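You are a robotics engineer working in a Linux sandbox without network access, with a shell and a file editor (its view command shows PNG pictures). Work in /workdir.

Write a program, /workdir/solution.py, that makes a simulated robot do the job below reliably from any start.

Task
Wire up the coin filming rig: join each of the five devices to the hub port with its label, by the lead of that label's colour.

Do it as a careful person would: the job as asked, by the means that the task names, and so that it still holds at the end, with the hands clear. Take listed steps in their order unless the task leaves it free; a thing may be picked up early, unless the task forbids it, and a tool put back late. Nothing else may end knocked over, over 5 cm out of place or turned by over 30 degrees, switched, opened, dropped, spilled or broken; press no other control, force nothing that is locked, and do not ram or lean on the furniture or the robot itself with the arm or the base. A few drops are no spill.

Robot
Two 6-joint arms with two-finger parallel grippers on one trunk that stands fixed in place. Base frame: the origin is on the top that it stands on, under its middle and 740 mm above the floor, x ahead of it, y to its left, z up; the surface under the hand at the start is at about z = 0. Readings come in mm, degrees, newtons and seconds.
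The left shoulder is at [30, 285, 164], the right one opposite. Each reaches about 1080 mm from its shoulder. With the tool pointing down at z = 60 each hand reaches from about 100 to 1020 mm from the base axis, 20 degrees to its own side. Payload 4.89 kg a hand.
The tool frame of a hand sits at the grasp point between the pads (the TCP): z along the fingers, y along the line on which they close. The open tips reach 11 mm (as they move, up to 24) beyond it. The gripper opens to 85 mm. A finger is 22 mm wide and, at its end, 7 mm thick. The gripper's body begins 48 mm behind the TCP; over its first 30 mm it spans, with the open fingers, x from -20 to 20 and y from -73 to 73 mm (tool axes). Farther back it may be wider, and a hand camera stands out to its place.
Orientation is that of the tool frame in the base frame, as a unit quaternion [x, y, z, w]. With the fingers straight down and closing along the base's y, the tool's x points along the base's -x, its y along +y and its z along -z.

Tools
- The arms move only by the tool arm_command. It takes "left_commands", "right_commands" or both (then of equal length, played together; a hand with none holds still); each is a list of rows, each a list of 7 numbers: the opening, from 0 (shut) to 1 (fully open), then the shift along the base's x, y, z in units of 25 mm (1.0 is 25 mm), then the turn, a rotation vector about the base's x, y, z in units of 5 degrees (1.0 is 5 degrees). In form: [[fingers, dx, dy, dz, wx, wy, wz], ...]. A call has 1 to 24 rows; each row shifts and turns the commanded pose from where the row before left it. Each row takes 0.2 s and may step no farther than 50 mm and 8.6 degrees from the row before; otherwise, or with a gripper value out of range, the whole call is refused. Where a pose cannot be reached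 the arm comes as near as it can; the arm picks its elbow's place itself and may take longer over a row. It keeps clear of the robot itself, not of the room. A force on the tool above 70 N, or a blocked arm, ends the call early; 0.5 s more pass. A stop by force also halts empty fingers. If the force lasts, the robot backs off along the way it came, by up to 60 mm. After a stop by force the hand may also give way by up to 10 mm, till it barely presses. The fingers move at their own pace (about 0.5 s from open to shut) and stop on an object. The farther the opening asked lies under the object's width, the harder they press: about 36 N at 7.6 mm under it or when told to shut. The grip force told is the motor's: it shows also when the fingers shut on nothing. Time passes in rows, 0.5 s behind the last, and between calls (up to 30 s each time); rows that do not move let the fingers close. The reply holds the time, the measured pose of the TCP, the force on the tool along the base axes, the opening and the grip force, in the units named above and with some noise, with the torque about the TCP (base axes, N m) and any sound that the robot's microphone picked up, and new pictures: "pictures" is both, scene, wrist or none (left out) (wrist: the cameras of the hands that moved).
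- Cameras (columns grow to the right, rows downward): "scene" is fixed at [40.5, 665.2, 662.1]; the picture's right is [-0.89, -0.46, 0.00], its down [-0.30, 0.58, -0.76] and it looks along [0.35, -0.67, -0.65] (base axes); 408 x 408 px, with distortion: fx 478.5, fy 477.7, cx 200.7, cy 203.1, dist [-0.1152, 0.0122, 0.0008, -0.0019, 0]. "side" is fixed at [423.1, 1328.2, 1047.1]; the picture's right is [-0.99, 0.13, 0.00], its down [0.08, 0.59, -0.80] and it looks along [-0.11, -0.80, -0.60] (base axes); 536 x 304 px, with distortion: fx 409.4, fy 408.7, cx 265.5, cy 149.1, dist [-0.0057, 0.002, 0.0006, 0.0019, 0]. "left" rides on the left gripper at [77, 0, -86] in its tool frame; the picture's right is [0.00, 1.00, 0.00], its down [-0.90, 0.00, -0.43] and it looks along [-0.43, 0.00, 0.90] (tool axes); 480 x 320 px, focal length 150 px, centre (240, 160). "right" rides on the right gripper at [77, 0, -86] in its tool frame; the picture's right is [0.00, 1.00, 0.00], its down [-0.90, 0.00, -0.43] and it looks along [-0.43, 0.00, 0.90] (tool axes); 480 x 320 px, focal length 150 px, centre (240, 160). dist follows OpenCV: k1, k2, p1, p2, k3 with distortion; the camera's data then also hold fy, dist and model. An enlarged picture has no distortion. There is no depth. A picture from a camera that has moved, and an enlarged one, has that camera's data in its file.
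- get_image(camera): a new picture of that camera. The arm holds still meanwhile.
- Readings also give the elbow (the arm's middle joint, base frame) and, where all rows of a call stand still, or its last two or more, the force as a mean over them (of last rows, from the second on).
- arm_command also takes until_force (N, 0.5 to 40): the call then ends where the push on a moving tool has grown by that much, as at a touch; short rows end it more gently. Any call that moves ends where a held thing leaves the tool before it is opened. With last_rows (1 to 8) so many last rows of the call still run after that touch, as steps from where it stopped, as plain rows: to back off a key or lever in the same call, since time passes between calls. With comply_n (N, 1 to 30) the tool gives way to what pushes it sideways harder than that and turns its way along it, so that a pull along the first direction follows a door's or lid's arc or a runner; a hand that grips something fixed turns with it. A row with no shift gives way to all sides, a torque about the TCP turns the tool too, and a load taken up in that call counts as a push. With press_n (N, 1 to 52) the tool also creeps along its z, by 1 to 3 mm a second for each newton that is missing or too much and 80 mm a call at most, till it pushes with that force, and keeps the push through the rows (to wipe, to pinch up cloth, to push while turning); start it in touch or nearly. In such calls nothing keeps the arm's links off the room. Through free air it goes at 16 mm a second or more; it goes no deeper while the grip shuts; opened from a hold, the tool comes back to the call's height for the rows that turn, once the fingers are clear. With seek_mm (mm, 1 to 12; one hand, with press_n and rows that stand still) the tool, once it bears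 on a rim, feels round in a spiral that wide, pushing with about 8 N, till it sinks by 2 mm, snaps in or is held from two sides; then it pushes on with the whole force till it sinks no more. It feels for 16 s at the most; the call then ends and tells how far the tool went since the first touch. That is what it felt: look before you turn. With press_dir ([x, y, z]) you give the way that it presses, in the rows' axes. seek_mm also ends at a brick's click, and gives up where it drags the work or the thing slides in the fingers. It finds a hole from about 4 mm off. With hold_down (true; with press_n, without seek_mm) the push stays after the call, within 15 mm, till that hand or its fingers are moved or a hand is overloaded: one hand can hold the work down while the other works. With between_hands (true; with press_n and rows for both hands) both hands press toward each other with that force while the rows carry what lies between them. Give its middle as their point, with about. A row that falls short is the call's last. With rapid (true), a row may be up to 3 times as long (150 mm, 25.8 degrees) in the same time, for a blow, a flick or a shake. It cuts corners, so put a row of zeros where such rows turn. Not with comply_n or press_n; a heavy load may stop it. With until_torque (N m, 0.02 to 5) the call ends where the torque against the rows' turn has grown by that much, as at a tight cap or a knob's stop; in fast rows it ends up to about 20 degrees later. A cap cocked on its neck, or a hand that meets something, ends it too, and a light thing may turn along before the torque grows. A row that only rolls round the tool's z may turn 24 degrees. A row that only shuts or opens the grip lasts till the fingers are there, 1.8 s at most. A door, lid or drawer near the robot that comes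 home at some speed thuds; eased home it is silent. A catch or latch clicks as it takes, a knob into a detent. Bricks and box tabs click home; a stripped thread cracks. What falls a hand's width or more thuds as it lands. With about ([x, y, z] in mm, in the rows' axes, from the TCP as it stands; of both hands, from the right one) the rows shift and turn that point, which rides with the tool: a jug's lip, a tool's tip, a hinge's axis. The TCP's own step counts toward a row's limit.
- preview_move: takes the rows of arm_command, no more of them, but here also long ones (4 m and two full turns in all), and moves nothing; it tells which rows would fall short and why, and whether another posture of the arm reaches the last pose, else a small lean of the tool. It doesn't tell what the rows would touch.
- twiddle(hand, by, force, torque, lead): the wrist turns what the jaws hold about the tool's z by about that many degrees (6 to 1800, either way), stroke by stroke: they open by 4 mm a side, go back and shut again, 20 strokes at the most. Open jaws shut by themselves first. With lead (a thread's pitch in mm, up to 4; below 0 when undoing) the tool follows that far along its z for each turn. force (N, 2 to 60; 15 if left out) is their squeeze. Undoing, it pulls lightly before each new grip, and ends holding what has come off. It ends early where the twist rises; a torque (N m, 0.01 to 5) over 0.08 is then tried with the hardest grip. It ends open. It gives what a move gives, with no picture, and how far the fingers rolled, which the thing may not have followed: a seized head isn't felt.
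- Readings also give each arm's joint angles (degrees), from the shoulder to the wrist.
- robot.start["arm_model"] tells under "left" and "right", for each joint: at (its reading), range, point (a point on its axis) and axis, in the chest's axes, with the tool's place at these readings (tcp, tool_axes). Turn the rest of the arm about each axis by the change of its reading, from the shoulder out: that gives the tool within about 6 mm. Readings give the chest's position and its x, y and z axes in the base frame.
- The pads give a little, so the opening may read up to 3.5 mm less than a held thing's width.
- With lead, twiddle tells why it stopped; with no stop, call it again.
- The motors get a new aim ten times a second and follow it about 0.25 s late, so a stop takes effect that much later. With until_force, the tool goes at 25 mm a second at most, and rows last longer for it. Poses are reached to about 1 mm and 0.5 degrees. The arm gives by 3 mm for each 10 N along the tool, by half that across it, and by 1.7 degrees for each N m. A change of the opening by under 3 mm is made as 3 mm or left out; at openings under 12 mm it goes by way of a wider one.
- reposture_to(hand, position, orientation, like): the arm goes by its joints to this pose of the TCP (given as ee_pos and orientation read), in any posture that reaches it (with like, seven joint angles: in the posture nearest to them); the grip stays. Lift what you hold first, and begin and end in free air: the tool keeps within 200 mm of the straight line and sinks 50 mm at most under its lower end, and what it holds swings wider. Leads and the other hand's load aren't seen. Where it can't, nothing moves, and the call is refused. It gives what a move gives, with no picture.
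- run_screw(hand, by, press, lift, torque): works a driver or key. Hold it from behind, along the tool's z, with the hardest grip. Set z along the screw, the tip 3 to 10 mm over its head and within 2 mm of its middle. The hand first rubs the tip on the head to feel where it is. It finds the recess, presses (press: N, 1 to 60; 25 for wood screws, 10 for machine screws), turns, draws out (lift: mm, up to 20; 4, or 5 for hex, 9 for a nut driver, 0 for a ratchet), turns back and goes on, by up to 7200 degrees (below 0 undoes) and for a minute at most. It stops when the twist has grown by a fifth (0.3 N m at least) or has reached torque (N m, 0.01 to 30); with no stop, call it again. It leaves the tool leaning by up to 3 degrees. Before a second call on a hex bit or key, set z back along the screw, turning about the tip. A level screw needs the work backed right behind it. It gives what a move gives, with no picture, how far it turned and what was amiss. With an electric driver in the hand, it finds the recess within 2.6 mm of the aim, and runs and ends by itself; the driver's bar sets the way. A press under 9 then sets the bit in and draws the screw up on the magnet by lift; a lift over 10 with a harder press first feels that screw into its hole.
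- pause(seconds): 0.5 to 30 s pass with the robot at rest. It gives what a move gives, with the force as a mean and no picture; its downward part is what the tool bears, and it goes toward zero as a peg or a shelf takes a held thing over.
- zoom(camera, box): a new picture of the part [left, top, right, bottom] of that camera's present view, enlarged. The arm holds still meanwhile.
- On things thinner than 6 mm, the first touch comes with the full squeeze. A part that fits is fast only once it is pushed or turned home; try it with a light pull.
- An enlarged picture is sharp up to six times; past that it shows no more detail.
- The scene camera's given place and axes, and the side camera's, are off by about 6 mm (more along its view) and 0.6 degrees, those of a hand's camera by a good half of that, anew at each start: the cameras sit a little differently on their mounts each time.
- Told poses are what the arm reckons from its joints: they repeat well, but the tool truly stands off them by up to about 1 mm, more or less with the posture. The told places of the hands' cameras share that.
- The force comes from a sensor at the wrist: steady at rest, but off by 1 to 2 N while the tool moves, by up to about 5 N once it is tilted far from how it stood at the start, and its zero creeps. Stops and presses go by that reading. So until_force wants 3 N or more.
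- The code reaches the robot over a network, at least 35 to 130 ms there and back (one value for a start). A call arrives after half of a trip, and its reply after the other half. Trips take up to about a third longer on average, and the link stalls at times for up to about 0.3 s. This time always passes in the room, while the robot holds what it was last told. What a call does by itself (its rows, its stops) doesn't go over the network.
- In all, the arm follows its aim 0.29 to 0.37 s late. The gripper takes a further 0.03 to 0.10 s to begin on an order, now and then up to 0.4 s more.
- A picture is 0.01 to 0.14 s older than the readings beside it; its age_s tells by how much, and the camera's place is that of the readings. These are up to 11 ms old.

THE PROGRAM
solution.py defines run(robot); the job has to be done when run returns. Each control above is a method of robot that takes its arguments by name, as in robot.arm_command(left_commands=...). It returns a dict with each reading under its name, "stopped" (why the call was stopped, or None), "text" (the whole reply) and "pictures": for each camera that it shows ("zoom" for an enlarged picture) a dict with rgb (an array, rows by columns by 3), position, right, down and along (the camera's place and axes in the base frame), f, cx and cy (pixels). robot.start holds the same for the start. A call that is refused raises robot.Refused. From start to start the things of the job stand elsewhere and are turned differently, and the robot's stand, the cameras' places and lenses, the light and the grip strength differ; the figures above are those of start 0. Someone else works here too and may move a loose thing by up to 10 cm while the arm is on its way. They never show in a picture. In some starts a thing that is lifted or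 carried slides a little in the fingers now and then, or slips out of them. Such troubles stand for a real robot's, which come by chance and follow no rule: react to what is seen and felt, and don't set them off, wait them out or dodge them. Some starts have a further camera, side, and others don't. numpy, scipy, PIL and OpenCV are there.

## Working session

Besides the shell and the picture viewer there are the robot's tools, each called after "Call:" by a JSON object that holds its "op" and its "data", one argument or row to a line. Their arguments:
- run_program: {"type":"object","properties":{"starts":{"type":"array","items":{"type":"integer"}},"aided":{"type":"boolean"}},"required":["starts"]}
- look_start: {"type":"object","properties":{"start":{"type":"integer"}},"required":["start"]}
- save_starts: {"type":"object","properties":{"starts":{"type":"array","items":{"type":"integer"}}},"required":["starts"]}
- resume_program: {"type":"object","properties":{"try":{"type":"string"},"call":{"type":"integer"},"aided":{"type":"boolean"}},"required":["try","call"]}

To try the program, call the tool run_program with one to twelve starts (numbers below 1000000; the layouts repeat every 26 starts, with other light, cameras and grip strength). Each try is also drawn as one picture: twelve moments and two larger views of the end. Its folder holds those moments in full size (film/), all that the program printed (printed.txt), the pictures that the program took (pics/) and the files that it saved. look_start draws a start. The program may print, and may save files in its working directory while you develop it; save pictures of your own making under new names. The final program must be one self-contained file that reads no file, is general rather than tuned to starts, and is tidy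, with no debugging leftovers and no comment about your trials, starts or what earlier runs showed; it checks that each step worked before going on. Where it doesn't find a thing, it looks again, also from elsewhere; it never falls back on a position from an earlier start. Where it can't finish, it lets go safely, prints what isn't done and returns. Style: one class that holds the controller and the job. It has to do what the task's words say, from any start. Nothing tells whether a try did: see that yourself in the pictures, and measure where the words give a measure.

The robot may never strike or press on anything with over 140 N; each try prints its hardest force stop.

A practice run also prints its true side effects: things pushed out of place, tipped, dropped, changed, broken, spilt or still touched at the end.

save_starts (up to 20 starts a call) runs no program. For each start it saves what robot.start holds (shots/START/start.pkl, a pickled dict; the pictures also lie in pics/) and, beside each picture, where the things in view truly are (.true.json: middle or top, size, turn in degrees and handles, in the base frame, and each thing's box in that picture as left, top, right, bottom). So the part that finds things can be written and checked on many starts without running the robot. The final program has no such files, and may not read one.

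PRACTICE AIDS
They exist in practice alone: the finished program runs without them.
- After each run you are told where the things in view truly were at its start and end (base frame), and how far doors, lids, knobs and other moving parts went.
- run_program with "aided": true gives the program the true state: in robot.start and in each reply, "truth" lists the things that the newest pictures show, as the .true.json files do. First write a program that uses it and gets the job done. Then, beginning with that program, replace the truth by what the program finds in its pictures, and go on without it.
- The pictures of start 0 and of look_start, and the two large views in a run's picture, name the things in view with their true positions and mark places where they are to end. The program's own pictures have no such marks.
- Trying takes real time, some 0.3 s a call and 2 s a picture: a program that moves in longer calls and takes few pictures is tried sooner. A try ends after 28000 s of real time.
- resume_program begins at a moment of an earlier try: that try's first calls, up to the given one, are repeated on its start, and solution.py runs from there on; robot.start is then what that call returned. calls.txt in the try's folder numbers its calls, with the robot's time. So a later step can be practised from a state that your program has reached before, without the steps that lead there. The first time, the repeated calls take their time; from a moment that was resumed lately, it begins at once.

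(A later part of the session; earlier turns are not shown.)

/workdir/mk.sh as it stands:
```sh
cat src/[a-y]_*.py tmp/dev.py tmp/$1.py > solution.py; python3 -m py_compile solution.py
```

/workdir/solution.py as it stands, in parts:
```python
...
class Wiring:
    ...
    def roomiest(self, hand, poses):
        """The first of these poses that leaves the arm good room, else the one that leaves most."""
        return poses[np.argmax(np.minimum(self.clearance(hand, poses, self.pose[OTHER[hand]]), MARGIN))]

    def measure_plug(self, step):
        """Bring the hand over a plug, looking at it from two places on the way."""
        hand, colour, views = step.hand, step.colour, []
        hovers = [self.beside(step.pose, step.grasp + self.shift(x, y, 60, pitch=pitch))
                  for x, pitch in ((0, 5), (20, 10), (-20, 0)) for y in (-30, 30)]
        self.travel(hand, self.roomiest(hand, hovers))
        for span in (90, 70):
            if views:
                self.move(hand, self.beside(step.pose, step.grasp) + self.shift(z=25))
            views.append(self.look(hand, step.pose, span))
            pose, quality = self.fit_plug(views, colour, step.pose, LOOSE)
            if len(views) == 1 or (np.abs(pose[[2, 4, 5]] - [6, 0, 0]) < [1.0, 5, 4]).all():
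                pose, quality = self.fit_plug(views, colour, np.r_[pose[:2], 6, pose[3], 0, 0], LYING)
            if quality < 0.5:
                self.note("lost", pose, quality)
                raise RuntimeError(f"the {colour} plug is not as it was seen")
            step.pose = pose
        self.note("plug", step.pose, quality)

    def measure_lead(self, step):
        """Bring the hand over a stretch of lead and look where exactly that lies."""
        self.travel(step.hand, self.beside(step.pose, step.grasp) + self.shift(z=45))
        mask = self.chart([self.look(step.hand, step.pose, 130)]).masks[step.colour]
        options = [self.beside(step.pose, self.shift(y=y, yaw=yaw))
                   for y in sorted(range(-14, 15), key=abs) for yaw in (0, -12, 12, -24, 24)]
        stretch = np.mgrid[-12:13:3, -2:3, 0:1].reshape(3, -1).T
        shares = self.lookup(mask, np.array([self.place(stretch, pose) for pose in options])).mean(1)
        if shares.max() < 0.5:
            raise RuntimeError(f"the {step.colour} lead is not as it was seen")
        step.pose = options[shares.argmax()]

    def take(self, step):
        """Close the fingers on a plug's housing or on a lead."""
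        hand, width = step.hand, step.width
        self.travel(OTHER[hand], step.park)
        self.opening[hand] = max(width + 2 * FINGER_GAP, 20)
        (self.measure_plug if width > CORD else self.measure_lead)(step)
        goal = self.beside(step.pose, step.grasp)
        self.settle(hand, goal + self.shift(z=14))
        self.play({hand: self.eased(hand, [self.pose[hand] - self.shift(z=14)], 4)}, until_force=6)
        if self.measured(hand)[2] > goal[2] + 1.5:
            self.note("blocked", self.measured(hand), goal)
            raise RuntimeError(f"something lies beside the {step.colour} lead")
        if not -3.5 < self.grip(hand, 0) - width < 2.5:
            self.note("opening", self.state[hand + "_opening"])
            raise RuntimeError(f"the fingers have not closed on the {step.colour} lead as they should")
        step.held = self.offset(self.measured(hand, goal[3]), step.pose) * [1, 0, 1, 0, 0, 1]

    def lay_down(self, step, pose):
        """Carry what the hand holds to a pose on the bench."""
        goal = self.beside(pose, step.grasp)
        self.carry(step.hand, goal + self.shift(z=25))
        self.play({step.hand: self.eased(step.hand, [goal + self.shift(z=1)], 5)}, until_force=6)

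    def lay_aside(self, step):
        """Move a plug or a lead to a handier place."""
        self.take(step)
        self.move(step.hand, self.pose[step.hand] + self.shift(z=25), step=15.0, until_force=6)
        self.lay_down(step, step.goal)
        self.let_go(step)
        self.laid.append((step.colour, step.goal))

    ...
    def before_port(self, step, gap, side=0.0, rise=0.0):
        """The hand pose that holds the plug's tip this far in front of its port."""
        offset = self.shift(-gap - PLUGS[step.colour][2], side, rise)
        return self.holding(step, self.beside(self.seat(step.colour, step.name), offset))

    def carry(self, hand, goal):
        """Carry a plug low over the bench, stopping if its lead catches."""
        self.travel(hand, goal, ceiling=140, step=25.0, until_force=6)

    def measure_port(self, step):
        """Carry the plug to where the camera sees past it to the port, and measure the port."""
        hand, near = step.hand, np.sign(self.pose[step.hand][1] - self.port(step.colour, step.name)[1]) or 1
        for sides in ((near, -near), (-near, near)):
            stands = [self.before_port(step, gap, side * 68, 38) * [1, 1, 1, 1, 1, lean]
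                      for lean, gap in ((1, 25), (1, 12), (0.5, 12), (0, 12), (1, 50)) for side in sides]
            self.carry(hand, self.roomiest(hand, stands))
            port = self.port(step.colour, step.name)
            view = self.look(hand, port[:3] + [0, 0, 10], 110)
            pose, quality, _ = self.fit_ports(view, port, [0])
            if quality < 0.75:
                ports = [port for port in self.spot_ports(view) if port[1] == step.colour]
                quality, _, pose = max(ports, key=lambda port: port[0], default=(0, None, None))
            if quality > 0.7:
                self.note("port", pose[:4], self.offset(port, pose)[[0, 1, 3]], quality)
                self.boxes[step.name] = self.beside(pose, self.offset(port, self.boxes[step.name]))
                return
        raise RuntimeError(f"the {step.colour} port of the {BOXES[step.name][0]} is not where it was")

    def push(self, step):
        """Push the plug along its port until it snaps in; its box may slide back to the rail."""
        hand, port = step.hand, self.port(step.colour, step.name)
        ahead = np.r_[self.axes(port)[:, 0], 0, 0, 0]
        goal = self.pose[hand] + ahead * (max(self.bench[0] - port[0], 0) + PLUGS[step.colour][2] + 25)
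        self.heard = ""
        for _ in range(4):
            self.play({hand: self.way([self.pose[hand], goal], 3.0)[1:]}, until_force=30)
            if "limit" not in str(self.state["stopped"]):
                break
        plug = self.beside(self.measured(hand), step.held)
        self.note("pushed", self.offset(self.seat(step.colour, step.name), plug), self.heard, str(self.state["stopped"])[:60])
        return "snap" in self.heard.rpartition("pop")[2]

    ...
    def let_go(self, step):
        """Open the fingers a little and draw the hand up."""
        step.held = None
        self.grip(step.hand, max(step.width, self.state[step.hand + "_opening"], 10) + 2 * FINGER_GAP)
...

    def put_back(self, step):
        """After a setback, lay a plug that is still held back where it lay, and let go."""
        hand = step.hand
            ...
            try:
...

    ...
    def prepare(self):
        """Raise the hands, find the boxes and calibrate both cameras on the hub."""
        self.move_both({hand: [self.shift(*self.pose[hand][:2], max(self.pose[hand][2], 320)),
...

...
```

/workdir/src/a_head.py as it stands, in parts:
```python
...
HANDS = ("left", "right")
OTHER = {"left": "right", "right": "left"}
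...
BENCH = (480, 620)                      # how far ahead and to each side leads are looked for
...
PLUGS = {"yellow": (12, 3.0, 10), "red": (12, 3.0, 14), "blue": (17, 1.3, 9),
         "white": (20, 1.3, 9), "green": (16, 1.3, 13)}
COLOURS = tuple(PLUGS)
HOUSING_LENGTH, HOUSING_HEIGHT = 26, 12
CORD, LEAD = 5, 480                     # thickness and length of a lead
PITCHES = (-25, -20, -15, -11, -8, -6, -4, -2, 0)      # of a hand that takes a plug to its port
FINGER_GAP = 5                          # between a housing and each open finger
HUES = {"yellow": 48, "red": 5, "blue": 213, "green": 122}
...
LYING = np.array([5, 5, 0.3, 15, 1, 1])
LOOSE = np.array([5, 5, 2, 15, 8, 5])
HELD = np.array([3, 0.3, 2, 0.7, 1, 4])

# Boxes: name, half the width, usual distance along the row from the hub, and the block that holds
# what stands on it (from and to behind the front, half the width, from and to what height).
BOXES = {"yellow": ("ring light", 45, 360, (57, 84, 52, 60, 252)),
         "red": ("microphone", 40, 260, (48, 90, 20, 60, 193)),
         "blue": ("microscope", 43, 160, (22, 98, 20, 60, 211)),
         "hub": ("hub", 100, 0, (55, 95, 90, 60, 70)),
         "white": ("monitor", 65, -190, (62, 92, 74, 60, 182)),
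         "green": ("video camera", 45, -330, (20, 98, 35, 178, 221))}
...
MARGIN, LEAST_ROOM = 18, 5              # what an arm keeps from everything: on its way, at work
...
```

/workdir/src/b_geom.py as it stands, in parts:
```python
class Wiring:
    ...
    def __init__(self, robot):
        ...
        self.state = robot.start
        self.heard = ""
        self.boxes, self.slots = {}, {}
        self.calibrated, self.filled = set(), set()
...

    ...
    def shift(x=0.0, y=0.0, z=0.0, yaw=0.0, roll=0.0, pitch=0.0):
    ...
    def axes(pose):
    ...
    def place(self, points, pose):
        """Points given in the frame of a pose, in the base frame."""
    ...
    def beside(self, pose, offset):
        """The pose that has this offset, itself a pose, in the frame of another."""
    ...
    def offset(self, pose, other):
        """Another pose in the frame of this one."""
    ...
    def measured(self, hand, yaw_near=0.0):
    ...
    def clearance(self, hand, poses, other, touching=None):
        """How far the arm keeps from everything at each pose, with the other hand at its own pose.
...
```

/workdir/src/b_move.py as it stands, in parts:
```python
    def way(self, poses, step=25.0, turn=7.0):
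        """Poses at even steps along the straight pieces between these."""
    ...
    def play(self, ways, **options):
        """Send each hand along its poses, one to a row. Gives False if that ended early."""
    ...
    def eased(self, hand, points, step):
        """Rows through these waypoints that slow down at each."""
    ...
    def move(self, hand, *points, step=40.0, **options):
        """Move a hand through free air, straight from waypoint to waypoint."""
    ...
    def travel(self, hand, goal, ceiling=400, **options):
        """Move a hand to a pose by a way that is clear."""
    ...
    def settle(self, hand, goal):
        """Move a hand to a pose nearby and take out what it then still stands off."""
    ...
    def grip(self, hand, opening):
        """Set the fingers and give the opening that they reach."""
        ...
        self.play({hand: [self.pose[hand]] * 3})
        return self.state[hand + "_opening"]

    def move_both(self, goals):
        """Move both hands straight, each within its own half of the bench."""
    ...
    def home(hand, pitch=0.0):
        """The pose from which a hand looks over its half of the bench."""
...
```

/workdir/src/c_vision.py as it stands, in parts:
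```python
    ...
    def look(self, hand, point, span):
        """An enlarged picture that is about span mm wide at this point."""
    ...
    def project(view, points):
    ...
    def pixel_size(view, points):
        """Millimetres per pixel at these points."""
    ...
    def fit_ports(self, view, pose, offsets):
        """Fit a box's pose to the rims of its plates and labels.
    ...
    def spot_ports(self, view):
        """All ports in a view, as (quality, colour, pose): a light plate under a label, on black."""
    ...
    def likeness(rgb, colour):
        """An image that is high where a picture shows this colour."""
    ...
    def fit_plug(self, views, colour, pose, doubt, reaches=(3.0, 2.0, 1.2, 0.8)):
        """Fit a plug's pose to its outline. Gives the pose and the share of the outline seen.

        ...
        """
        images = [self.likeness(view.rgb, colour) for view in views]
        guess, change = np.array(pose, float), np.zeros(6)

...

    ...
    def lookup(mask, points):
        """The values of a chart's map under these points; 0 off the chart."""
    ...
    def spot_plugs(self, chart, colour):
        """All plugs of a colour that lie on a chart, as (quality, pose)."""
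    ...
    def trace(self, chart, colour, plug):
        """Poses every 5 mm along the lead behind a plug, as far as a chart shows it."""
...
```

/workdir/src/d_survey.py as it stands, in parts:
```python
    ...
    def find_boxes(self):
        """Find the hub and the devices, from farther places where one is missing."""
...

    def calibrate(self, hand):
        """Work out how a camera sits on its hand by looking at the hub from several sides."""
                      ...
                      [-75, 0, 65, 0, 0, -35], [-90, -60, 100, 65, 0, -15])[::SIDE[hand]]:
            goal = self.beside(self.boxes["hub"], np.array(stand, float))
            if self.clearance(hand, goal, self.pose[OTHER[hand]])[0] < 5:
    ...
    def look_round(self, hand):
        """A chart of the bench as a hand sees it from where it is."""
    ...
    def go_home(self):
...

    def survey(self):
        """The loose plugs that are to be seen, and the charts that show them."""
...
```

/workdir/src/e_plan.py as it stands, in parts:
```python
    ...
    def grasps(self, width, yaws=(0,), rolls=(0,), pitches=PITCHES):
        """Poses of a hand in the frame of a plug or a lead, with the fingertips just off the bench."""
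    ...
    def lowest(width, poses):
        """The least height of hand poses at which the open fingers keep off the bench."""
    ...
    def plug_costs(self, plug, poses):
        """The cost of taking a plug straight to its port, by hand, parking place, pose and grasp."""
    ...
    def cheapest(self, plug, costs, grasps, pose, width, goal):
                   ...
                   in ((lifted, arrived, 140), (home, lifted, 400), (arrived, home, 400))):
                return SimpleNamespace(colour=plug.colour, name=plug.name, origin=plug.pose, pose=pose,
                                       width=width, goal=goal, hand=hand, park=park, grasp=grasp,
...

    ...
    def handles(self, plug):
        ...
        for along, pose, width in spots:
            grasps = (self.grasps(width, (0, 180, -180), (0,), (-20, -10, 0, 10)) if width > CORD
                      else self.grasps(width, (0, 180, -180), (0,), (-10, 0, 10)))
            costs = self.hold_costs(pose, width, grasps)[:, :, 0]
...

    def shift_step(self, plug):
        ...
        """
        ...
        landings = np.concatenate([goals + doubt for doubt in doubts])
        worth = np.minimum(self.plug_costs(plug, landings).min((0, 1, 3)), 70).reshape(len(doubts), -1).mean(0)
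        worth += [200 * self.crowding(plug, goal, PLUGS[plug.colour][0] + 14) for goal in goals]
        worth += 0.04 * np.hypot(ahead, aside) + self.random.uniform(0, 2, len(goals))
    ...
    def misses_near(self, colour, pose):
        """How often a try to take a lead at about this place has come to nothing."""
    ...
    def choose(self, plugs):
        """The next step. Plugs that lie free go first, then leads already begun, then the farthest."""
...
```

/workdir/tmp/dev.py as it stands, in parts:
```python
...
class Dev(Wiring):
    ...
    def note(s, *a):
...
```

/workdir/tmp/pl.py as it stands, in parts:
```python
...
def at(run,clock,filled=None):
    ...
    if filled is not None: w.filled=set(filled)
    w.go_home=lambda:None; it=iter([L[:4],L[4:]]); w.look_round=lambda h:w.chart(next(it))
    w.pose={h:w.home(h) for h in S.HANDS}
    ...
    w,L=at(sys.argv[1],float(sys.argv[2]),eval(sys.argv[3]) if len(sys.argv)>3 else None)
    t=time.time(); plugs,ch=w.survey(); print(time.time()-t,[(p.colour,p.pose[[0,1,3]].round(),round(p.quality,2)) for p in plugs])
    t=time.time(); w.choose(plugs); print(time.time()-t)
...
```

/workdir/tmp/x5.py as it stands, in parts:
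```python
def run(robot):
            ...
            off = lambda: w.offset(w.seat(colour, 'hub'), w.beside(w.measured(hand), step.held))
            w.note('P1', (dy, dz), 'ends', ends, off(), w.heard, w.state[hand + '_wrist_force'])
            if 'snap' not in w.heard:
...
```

```bash
cd /workdir && cat > src/f_work.py <<'E'
    # ------------------------------------------------------------------ handling a plug

    def roomiest(self, hand, poses):
        """The first of these poses that leaves the arm good room, else the one that leaves most."""
        return poses[np.argmax(np.minimum(self.clearance(hand, poses, self.pose[OTHER[hand]]), MARGIN))]

    def measure_plug(self, step):
        """Bring the hand over a plug, looking at it from two places on the way."""
        hand, colour, views = step.hand, step.colour, []
        hovers = [self.beside(step.pose, step.grasp + self.shift(x, side * y, 55, pitch=pitch))
                  for y in (70, 45, 20) for x, pitch in ((0, 5), (20, 10), (-20, 0)) for side in (-1, 1)]
        self.travel(hand, self.roomiest(hand, hovers))
        for span in (90, 70):
            if views:
                self.travel(hand, self.beside(step.pose, step.grasp) + self.shift(z=25))
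            views.append(self.look(hand, step.pose, span))
            pose, quality = self.fit_plug(views, colour, step.pose, LOOSE)
            if len(views) == 2: self.note("loose", pose, quality)
            if len(views) == 1 or (pose[2] < 7.3 and (np.abs(pose[4:]) < 4).all()):
                pose, quality = self.fit_plug(views, colour, np.r_[pose[:2], 6, pose[3], 0, 0], LYING)
            if quality < (0.3, 0.6)[len(views) - 1]:
                self.note("lost", pose, quality)
                raise RuntimeError(f"the {colour} plug is not as it was seen")
            step.pose = pose
        self.note("plug", step.pose, quality)

    def measure_lead(self, step):
        """Bring the hand over a stretch of lead and look where exactly that lies."""
        self.travel(step.hand, self.beside(step.pose, step.grasp) + self.shift(z=45))
        mask = self.chart([self.look(step.hand, step.pose, 130)]).masks[step.colour]
        options = self.beside(step.pose, [self.shift(y=y, yaw=yaw) for y in sorted(range(-14, 15), key=abs)
                                          for yaw in (0, -12, 12, -24, 24)])
        stretch = np.mgrid[-12:13:3, -2:3, 0:1].reshape(3, -1).T
        shares = self.lookup(mask, np.array([self.place(stretch, pose) for pose in options])).mean(1)
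        if shares.max() < 0.5:
            raise RuntimeError(f"the {step.colour} lead is not as it was seen")
        step.pose = options[shares.argmax()]

    def take(self, step):
        """Close the fingers on a plug's housing or on a lead; above other leads, if some lie there."""
        hand, width = step.hand, step.width
        self.travel(OTHER[hand], step.park)
        self.opening[hand] = wide = max(width, 9) + 2 * FINGER_GAP
        (self.measure_plug if width > CORD else self.measure_lead)(step)
        goal = self.beside(step.pose, step.grasp)
        goal[2] = max(goal[2], self.lowest(width, goal))
        self.settle(hand, goal + self.shift(z=14))
        if not self.play({hand: self.eased(hand, [self.pose[hand] - self.shift(z=14)], 4)}, until_force=6):
            self.note("blocked", self.measured(hand)[2] - goal[2])
            if self.pose[hand][2] > goal[2] + CORD + 0.5:
                raise RuntimeError(f"something lies beside the {step.colour} lead")
            self.move(hand, self.pose[hand] + self.shift(z=0.7))
        if self.grip(hand, 0) > width + 2 and width > CORD:
            self.note("pinched", self.state[hand + "_opening"])
            self.grip(hand, wide)
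            self.move(hand, goal + self.shift(z=CORD - 0.5))
            self.grip(hand, 0)
        if not -3.5 < self.state[hand + "_opening"] - width < 2:
            self.note("opening", self.state[hand + "_opening"])
            raise RuntimeError(f"the fingers have not closed on the {step.colour} lead as they should")
        step.held = self.offset(self.measured(hand, goal[3]), step.pose) * [1, 0, 1, 0, 0, 1]

    def lay_down(self, step, pose):
        """Carry what the hand holds to a pose on the bench."""
        goal = self.beside(pose, step.grasp)
        self.carry(step.hand, goal + self.shift(z=25))
        self.play({step.hand: self.eased(step.hand, [goal + self.shift(z=1)], 5)}, until_force=6)

    def lay_aside(self, step):
        """Move a plug or a lead to a handier place."""
        self.take(step)
        self.move(step.hand, self.pose[step.hand] + self.shift(z=25), step=15.0, until_force=6)
        self.lay_down(step, step.goal)
        self.let_go(step)

    def ends_in_hand(self, step):
        """How far the hand's camera sees the two ends of the held housing from where they should be."""
        expected = self.beside(self.measured(step.hand), step.held)
        view = self.look(step.hand, expected, 70)
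        pose, _ = self.fit_plug([view], step.colour, expected, HELD)
        ends = np.array([[HOUSING_LENGTH, 0, HOUSING_HEIGHT]]) * [[0.5], [-0.5]]
        rows = [self.project(view, self.place(ends, plug))[:, 1] for plug in (pose, expected)]
        return np.subtract(*rows) * self.pixel_size(view, expected[:3])

    def before_port(self, step, gap, side=0.0, rise=0.0):
        """The hand pose that holds the plug's tip this far in front of its port."""
        plug = self.beside(self.seat(step.colour, step.name), self.shift(-gap - PLUGS[step.colour][2], side, rise))
        return self.beside(plug, self.offset(step.held, np.zeros(6)))

    def carry(self, hand, goal):
        """Carry a plug low over the bench, stopping if its lead catches."""
        self.travel(hand, goal, ceiling=140, step=25.0, until_force=6)

    def measure_port(self, step):
        """Carry the plug to where the camera sees past it to the port, and measure the port."""
        hand, near = step.hand, np.sign(self.pose[step.hand][1] - self.port(step.colour, step.name)[1]) or 1
        for sides in ((near, -near), (-near, near)):
            stands = [self.before_port(step, gap, side * 68, 38) * [1, 1, 1, 1, 1, lean]
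                      for lean, gap in ((1, 25), (1, 12), (0.5, 12), (0, 12), (1, 50)) for side in sides]
            self.carry(hand, self.roomiest(hand, stands))
            port = self.port(step.colour, step.name)
            view = self.look(hand, port[:3] + [0, 0, 10], 110)
            pose, quality, _ = self.fit_ports(view, port, [0])
            if quality < 0.75:
                ports = [port for port in self.spot_ports(view) if port[1] == step.colour]
                quality, _, pose = max(ports, key=lambda port: port[0], default=(0, None, None))
            if quality > 0.7:
                self.note("port", pose[:4], self.offset(port, pose)[[0, 1, 3]], quality)
                self.move_box(step.colour, step.name, pose)
                return
        self.in_doubt = True
        raise RuntimeError(f"the {step.colour} port of the {BOXES[step.name][0]} is not where it was")

    def move_box(self, colour, name, port):
        """Take note that a port of a box now has this pose."""
        self.boxes[name] = self.beside(port, self.offset(self.port(colour, name), self.boxes[name]))

    def push(self, step, **options):
        """Push the plug along its port until it snaps in; its box may slide back to the rail."""
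        hand, port = step.hand, self.port(step.colour, step.name)
        ahead = np.r_[self.axes(port)[:, 0], 0, 0, 0]
        goal = self.pose[hand] + ahead * (max(self.bench[0] - port[0], 0) + PLUGS[step.colour][2] + 25)
        before = len(self.heard)
        for _ in range(4):
            self.play({hand: self.way([self.pose[hand], goal], 3.0)[1:]}, until_force=30, **options)
            if "limit" not in str(self.state["stopped"]):
                break
        self.note("pushed", self.offset(self.seat(step.colour, step.name), self.beside(self.measured(hand), step.held)), self.heard[before:], self.state[hand + "_wrist_force"])
        return "snap" in self.heard[before:].rpartition("pop")[2]

    def is_entered(self, step):
        """Whether the plug's tip is in the port; it then can't be lowered."""
        hand = step.hand
        self.move(hand, self.pose[hand] - np.r_[self.axes(self.port(step.colour, step.name))[:, 0], 0, 0, 0])
        start = self.pose[hand]
        entered = not self.play({hand: self.way([start, start - self.shift(z=5)], 0.5)[1:]}, until_force=5)
        self.note("entered", entered, self.measured(hand)[2] - start[2], self.state[hand + "_wrist_force"])
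        self.move(hand, self.pose[hand] + self.shift(z=0.5) if entered else start)
        return entered

    def plug_in(self, step):
        """Take a plug to its port and push it home, trying a little lower and higher if need be."""
        hand, colour, name = step.hand, step.colour, step.name
        self.take(step)
        first = self.ends_in_hand(step)
        self.move(hand, self.pose[hand] + self.shift(z=45), step=15.0, until_force=6)
        for rise in (0, 2, -2, 0):
            self.measure_port(step)
            ends = self.ends_in_hand(step)
            self.note("slip", ends - first, first)
            if np.minimum(np.abs(ends - first), np.abs(ends)).max() > 2.2:
                raise RuntimeError(f"the {colour} plug has slid in the fingers")
            self.move(hand, self.before_port(step, 5, rise=30), self.before_port(step, 5, rise=rise),
                      step=20.0, until_force=6)
            self.settle(hand, self.before_port(step, 3, rise=rise))
            if self.push(step) or (self.is_entered(step) and self.push(step, comply_n=4)):
                break
            self.move(hand, self.before_port(step, 5, rise=rise), self.before_port(step, 5, rise=30), step=10.0)
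        else:
            raise RuntimeError(f"the {colour} plug does not go into the {BOXES[name][0]}")
        slid = self.offset(self.seat(colour, name), self.beside(self.measured(hand), step.held))
        self.move_box(colour, name, self.beside(self.port(colour, name), self.shift(max(slid[0] - 1, 0), slid[1])))
        self.filled.add((colour, name))
        self.let_go(step)

    def let_go(self, step):
        """Open the fingers a little and draw the hand up."""
        step.held = None
        self.grip(step.hand, max(step.width, self.state[step.hand + "_opening"], 10) + 2 * FINGER_GAP)
        here, other = self.pose[step.hand], self.pose[OTHER[step.hand]]
        ahead = self.shift(*self.axes(here * [0, 0, 0, 1, 0, 0])[:, 0])
        ways = [[here + first * ahead, here + last * ahead + self.shift(z=50)]
                for first, last in ((0, 0), (-8, -8), (-16, -16), (0, 15), (-16, -30))]
        rooms = [self.clearance(step.hand, self.way([here, *way], 5)[-9:], other).min() for way in ways]
        self.move(step.hand, *ways[np.argmax(np.minimum(rooms, 12))], step=15.0)

    def put_back(self, step):
        """After a setback, lay a plug that is still held back where it lay, and let go."""
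        hand = step.hand
        if step.held is not None and self.state[hand + "_opening"] > 1.5:
            try:
                self.lay_down(step, step.pose)
            except RuntimeError:
                self.play({hand: self.eased(hand, [np.r_[self.pose[hand][:2], 8, self.pose[hand][3:]]], 5)},
                          until_force=6)
        if step.held is not None or self.pose[hand][2] < 25:
            self.let_go(step)

    # ------------------------------------------------------------------ the job

    def prepare(self):
        """Raise the hands, find the boxes and calibrate both cameras on the hub."""
        self.move_both({hand: [self.shift(*self.pose[hand][:2], max(self.pose[hand][2], 320)),
                               self.home(hand) + self.shift(z=70)] for hand in HANDS})
        self.find_boxes()
        for hand in HANDS:
            any(self.calibrate(hand, rise) for rise in (0, 20, 45))
            self.travel(hand, self.home(hand))
        self.find_boxes()
        self.note({k[0]: v[[0, 1, 3]].round().astype(int).tolist() for k, v in self.boxes.items()}, self.bench, self.calibrated)

    def inspect(self):
        """Look at each filled port, and count it as empty again if its plug is not home."""
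        self.move_both({hand: [self.home(hand, -15)] for hand in HANDS})
        for colour, name in sorted(self.filled):
            port = self.port(colour, name)
            view = self.look(HANDS[int(port[1] < 0)], port[:3] + [-10, 0, 5], 110)
            pose, seen, _ = self.fit_ports(view, port, [0])
            seat = self.beside(pose, self.shift(-HOUSING_LENGTH / 2))
            plug, quality = self.fit_plug([view], colour, seat, SEATED)
            self.note("inspect", colour, name, self.offset(port, pose)[[0, 1, 3]], seen, self.offset(seat, plug)[[0, 1, 3]], quality)
        self.heard = ""

    def next_step(self):
        """Take stock and say what to do next; None if nothing is left that can be done."""
        self.go_home()
        if self.in_doubt:
            self.find_boxes()
            self.in_doubt = False
        if len(self.filled) == 2 * len(COLOURS) or "pop" in self.heard:
            self.inspect()
        if len(self.filled) == 2 * len(COLOURS):
            return None
        self.go_home()
        charts = [self.look_round(hand) for hand in HANDS]
        step = self.choose(self.loose_plugs(charts))
        if step is None:
            charts += [self.look_from_elsewhere(hand) for hand in HANDS]
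            step = self.choose(self.loose_plugs(charts) or self.loose_ends(charts))
        return step

    def work(self):
        self.prepare()
        for _ in range(30):
            step = self.next_step()
            if step is None:
                break
            try:
                step.action(step)
            except RuntimeError as setback:
                self.note("SETBACK", setback)
                self.misses.append((step.colour, step.pose))
                self.put_back(step)
        self.go_home()
        self.note("filled", len(self.filled))


E
python3 - <<'E'
s=open('src/a_head.py').read()
s=s.replace("FINGER_GAP = 5  ","FINGER_GAP = 3.5")
s=s.replace("HELD = np.array([3, 0.3, 2, 0.7, 1, 4])\n","HELD = np.array([3, 0.3, 2, 0.7, 1, 4])\nSEATED = np.array([5, 2, 0.1, 4, 1, 1])\n")
open('src/a_head.py','w').write(s)
s=open('src/b_geom.py').read()
s=s.replace('''        self.heard = ""
''','''        self.heard, self.in_doubt = "", False
''')
open('src/b_geom.py','w').write(s)
s=open('src/c_vision.py').read()
s=s.replace("images = [self.likeness(view.rgb, colour) for view in views]","images = [np.maximum(self.likeness(view.rgb, colour), 0) for view in views]")
open('src/c_vision.py','w').write(s)
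s=open('src/d_survey.py').read()
s=s.replace("def calibrate(self, hand):","def calibrate(self, hand, rise):").replace("goal = self.beside(self.boxes[\"hub\"], np.array(stand, float))","goal = self.beside(self.boxes[\"hub\"], stand + self.shift(z=rise))")
a=s.index("    def survey(self):")
s=s[:a]+'''    def look_from_elsewhere(self, hand):
        """A chart of the bench from a place picked at random."""
        places = self.home(hand) + self.random.normal(0, [50, 140, 0, 20, 0, 5], (30, 6))
        self.travel(hand, self.roomiest(hand, places))
        chart = self.look_round(hand)
        self.travel(hand, self.home(hand))
        return chart

    def is_seated(self, chart, colour, pose, reach):
        """Whether a chart shows a plug that is home in its port about at this pose."""
        eye = chart.views[0].eye
        seats = [self.seat(*port)[:3] for port in self.filled if port[0] == colour]
        return any(np.linalg.norm(eye + (seat - eye) * (eye[2] - 6) / (eye[2] - seat[2]) - pose[:3]) < reach
                   for seat in seats)

    def loose_plugs(self, charts):
        """The plugs that these charts show lying on the bench."""
        found = [SimpleNamespace(colour=colour, pose=pose, quality=quality, chart=chart)
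                 for chart in charts for colour in filter(self.free_ports, COLOURS)
                 for quality, pose in self.spot_plugs(chart, colour)
                 if not self.is_seated(chart, colour, pose, 22) and self.misses_near(colour, pose) < 3]
        plugs = []
        for plug in sorted(found, key=lambda plug: np.linalg.norm(
                plug.pose[:3] - plug.chart.views[0].eye) / 500 - plug.quality):
            alike = [other for other in plugs if other.colour == plug.colour]
            if all(np.linalg.norm(plug.pose[:3] - other.pose[:3]) > 14 for other in alike):
                plugs.append(plug)
        return plugs

    def loose_ends(self, charts):
        """Where leads pass out of sight whose plugs are not to be made out, as plugs of no quality."""
        ends = []
        for colour in filter(self.free_ports, COLOURS):
            chart = max(charts, key=lambda chart: chart.masks[colour].sum())
            cells = np.argwhere(chart.masks[colour]) - [0, BENCH[1]]
            if len(cells) == 0:
                continue
            lead = max((self.trace(chart, colour, self.shift(*cell, 6, self.random.uniform(0, 360)))
                        for cell in self.random.choice(cells, 200)), key=len)
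            for _ in range(2):
                pose = self.beside(lead[-1], self.shift(-25, yaw=180))
                lead = self.trace(chart, colour, pose)
                if len(lead) > 8 and not self.is_seated(chart, colour, pose, 60):
                    ends.append(SimpleNamespace(colour=colour, pose=pose, quality=0, chart=chart))
        return ends

'''
open('src/d_survey.py','w').write(s)
s=open('src/e_plan.py').read()
s=s.replace("origin=plug.pose, ","")
s=s.replace('''            grasps = (self.grasps(width, (0, 180, -180), (0,), (-20, -10, 0, 10)) if width > CORD
                      else self.grasps(width, (0, 180, -180), (0,), (-10, 0, 10)))''','''            grasps = self.grasps(width, (0, 180, -180), (0, -8, 8) if width > CORD else (0,), (-20, -10, 0, 10, 20))''')
s=s.replace('''        worth = np.minimum(self.plug_costs(plug, landings).min((0, 1, 3)), 70).reshape(len(doubts), -1).mean(0)
''','''        hopeless = 50 + 0.1 * np.linalg.norm(goals[:, :2] - [self.bench[0] - 130, 0], axis=1)
        worth = self.plug_costs(plug, landings).min((0, 1, 3)).reshape(len(doubts), -1)
        worth = np.minimum(worth, hopeless).mean(0)
''')
open('src/e_plan.py','w').write(s)
s=open('tmp/pl.py').read()
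s=s.replace("w.go_home=lambda:None; it=iter([L[:4],L[4:]]); w.look_round=lambda h:w.chart(next(it))","pass")
s=s.replace("plugs,ch=w.survey();","ch=[w.chart(L[:4]),w.chart(L[4:])]; plugs=w.loose_plugs(ch);")
s+="    t=time.time(); print('ends',[(p.colour,p.pose[[0,1,3]].round()) for p in w.loose_ends(ch)],time.time()-t)\n"
open('tmp/pl.py','w').write(s)
E
python3 tmp/pl.py 023_start1 429 | tail -6;  python3 tmp/pl.py 023_start1 45 '[]' | tail -11 | grep -E "^(yellow|red|ends)"; python3 tmp/pl.py 023_start11 644 | tail -1; sh mk.sh x4
```

```text
yellow [254. 420.  90.] inf (5, 'right', array([ 0.,  0., 20.]), 67, array([237., 354.,  53.]), array([237., 229.,  53.])) 1.6
blue [ 115.   79. -121.] -1.0 (17, 'left', array([  0.,   0., -20.]), 2, array([ 115.,   79., -121.]), array([  97.,   49., -121.])) 0.9
blue [ 154.   55. -119.] 2.0 (5, 'right', array([180.,   0., -20.]), 13, array([ 247.,  203., -125.]), array([ 327.,  347., -125.])) 2.4
red [174. 255.  96.] inf (5, 'left', array([0., 0., 0.]), 18, array([179., 140.,  87.]), array([159.,  85.,  89.])) 1.2
white [ 221. -104.  -88.] -2.0 (5, 'right', array([0., 0., 0.]), 4, array([218., -34., -88.]), array([245., -34., -81.])) 1.6
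ends [('yellow', array([259., 453.,  81.])), ('red', array([215., 112., 553.])), ('blue', array([149.,  15., 261.])), ('blue', array([177., 183., 603.])), ('white', array([219.,  96., 441.])), ('white', array([ 237., -143.,  661.]))] 2.516054391860962
red [224. 304.  97.] -4.0 (12, 'left', array([  0.,   0., -20.]), 2, array([224., 304.,  97.]), array([210., 272., 104.])) 1.1
yellow [246. 416. 118.] inf (12, 'right', array([-180.,   -8.,   10.]), 50, array([246., 416., 118.]), array([288., 337., 118.])) 1.8
yellow [287. 438. 118.] inf None 0.9
red [175. 296.  91.] inf (5, 'right', array([0., 0., 0.]), 26, array([202.,  94., 120.]), array([204.,   4., 120.])) 1.3
ends [('yellow', array([364., 271., 375.])), ('yellow', array([234., 448., 473.])), ('red', array([162., 327., 117.])), ('red', array([229., 339., 441.])), ('blue', array([128.,  30., 226.])), ('blue', array([107.,  41., 614.])), ('white', array([294., 136., 447.])), ('white', array([ 270., -116.,  612.])), ('green', array([ 154., -232.,  228.])), ('green', array([ 114., -206.,  586.]))] 3.7425293922424316
ends [('white', array([238.,  70., 526.])), ('green', array([ 314., -213.,  311.])), ('green', array([342., -16., 382.]))] 1.2218592166900635
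```

```bash
cd /workdir && sed -i 's/pose = self.beside(lead\[-1\], self.shift(-25, yaw=180))/pose = lead[-1] + self.shift(yaw=180)/' src/d_survey.py && sh mk.sh x4 && cat > tmp/n.sh <<'E'
# n.sh RUNDIR : condensed notes
sed 's/array//g; s/stopped in row.*//; s/  */ /g; s/np.float64//g; s/(\[/[/g; s/\])/]/g; s/\. / /g; s/\.\]/]/g; s/\.,/,/g; s/\[ /[/g' runs/$1/notes.txt | cut -c1-170
E
```

```text
(no output)
```

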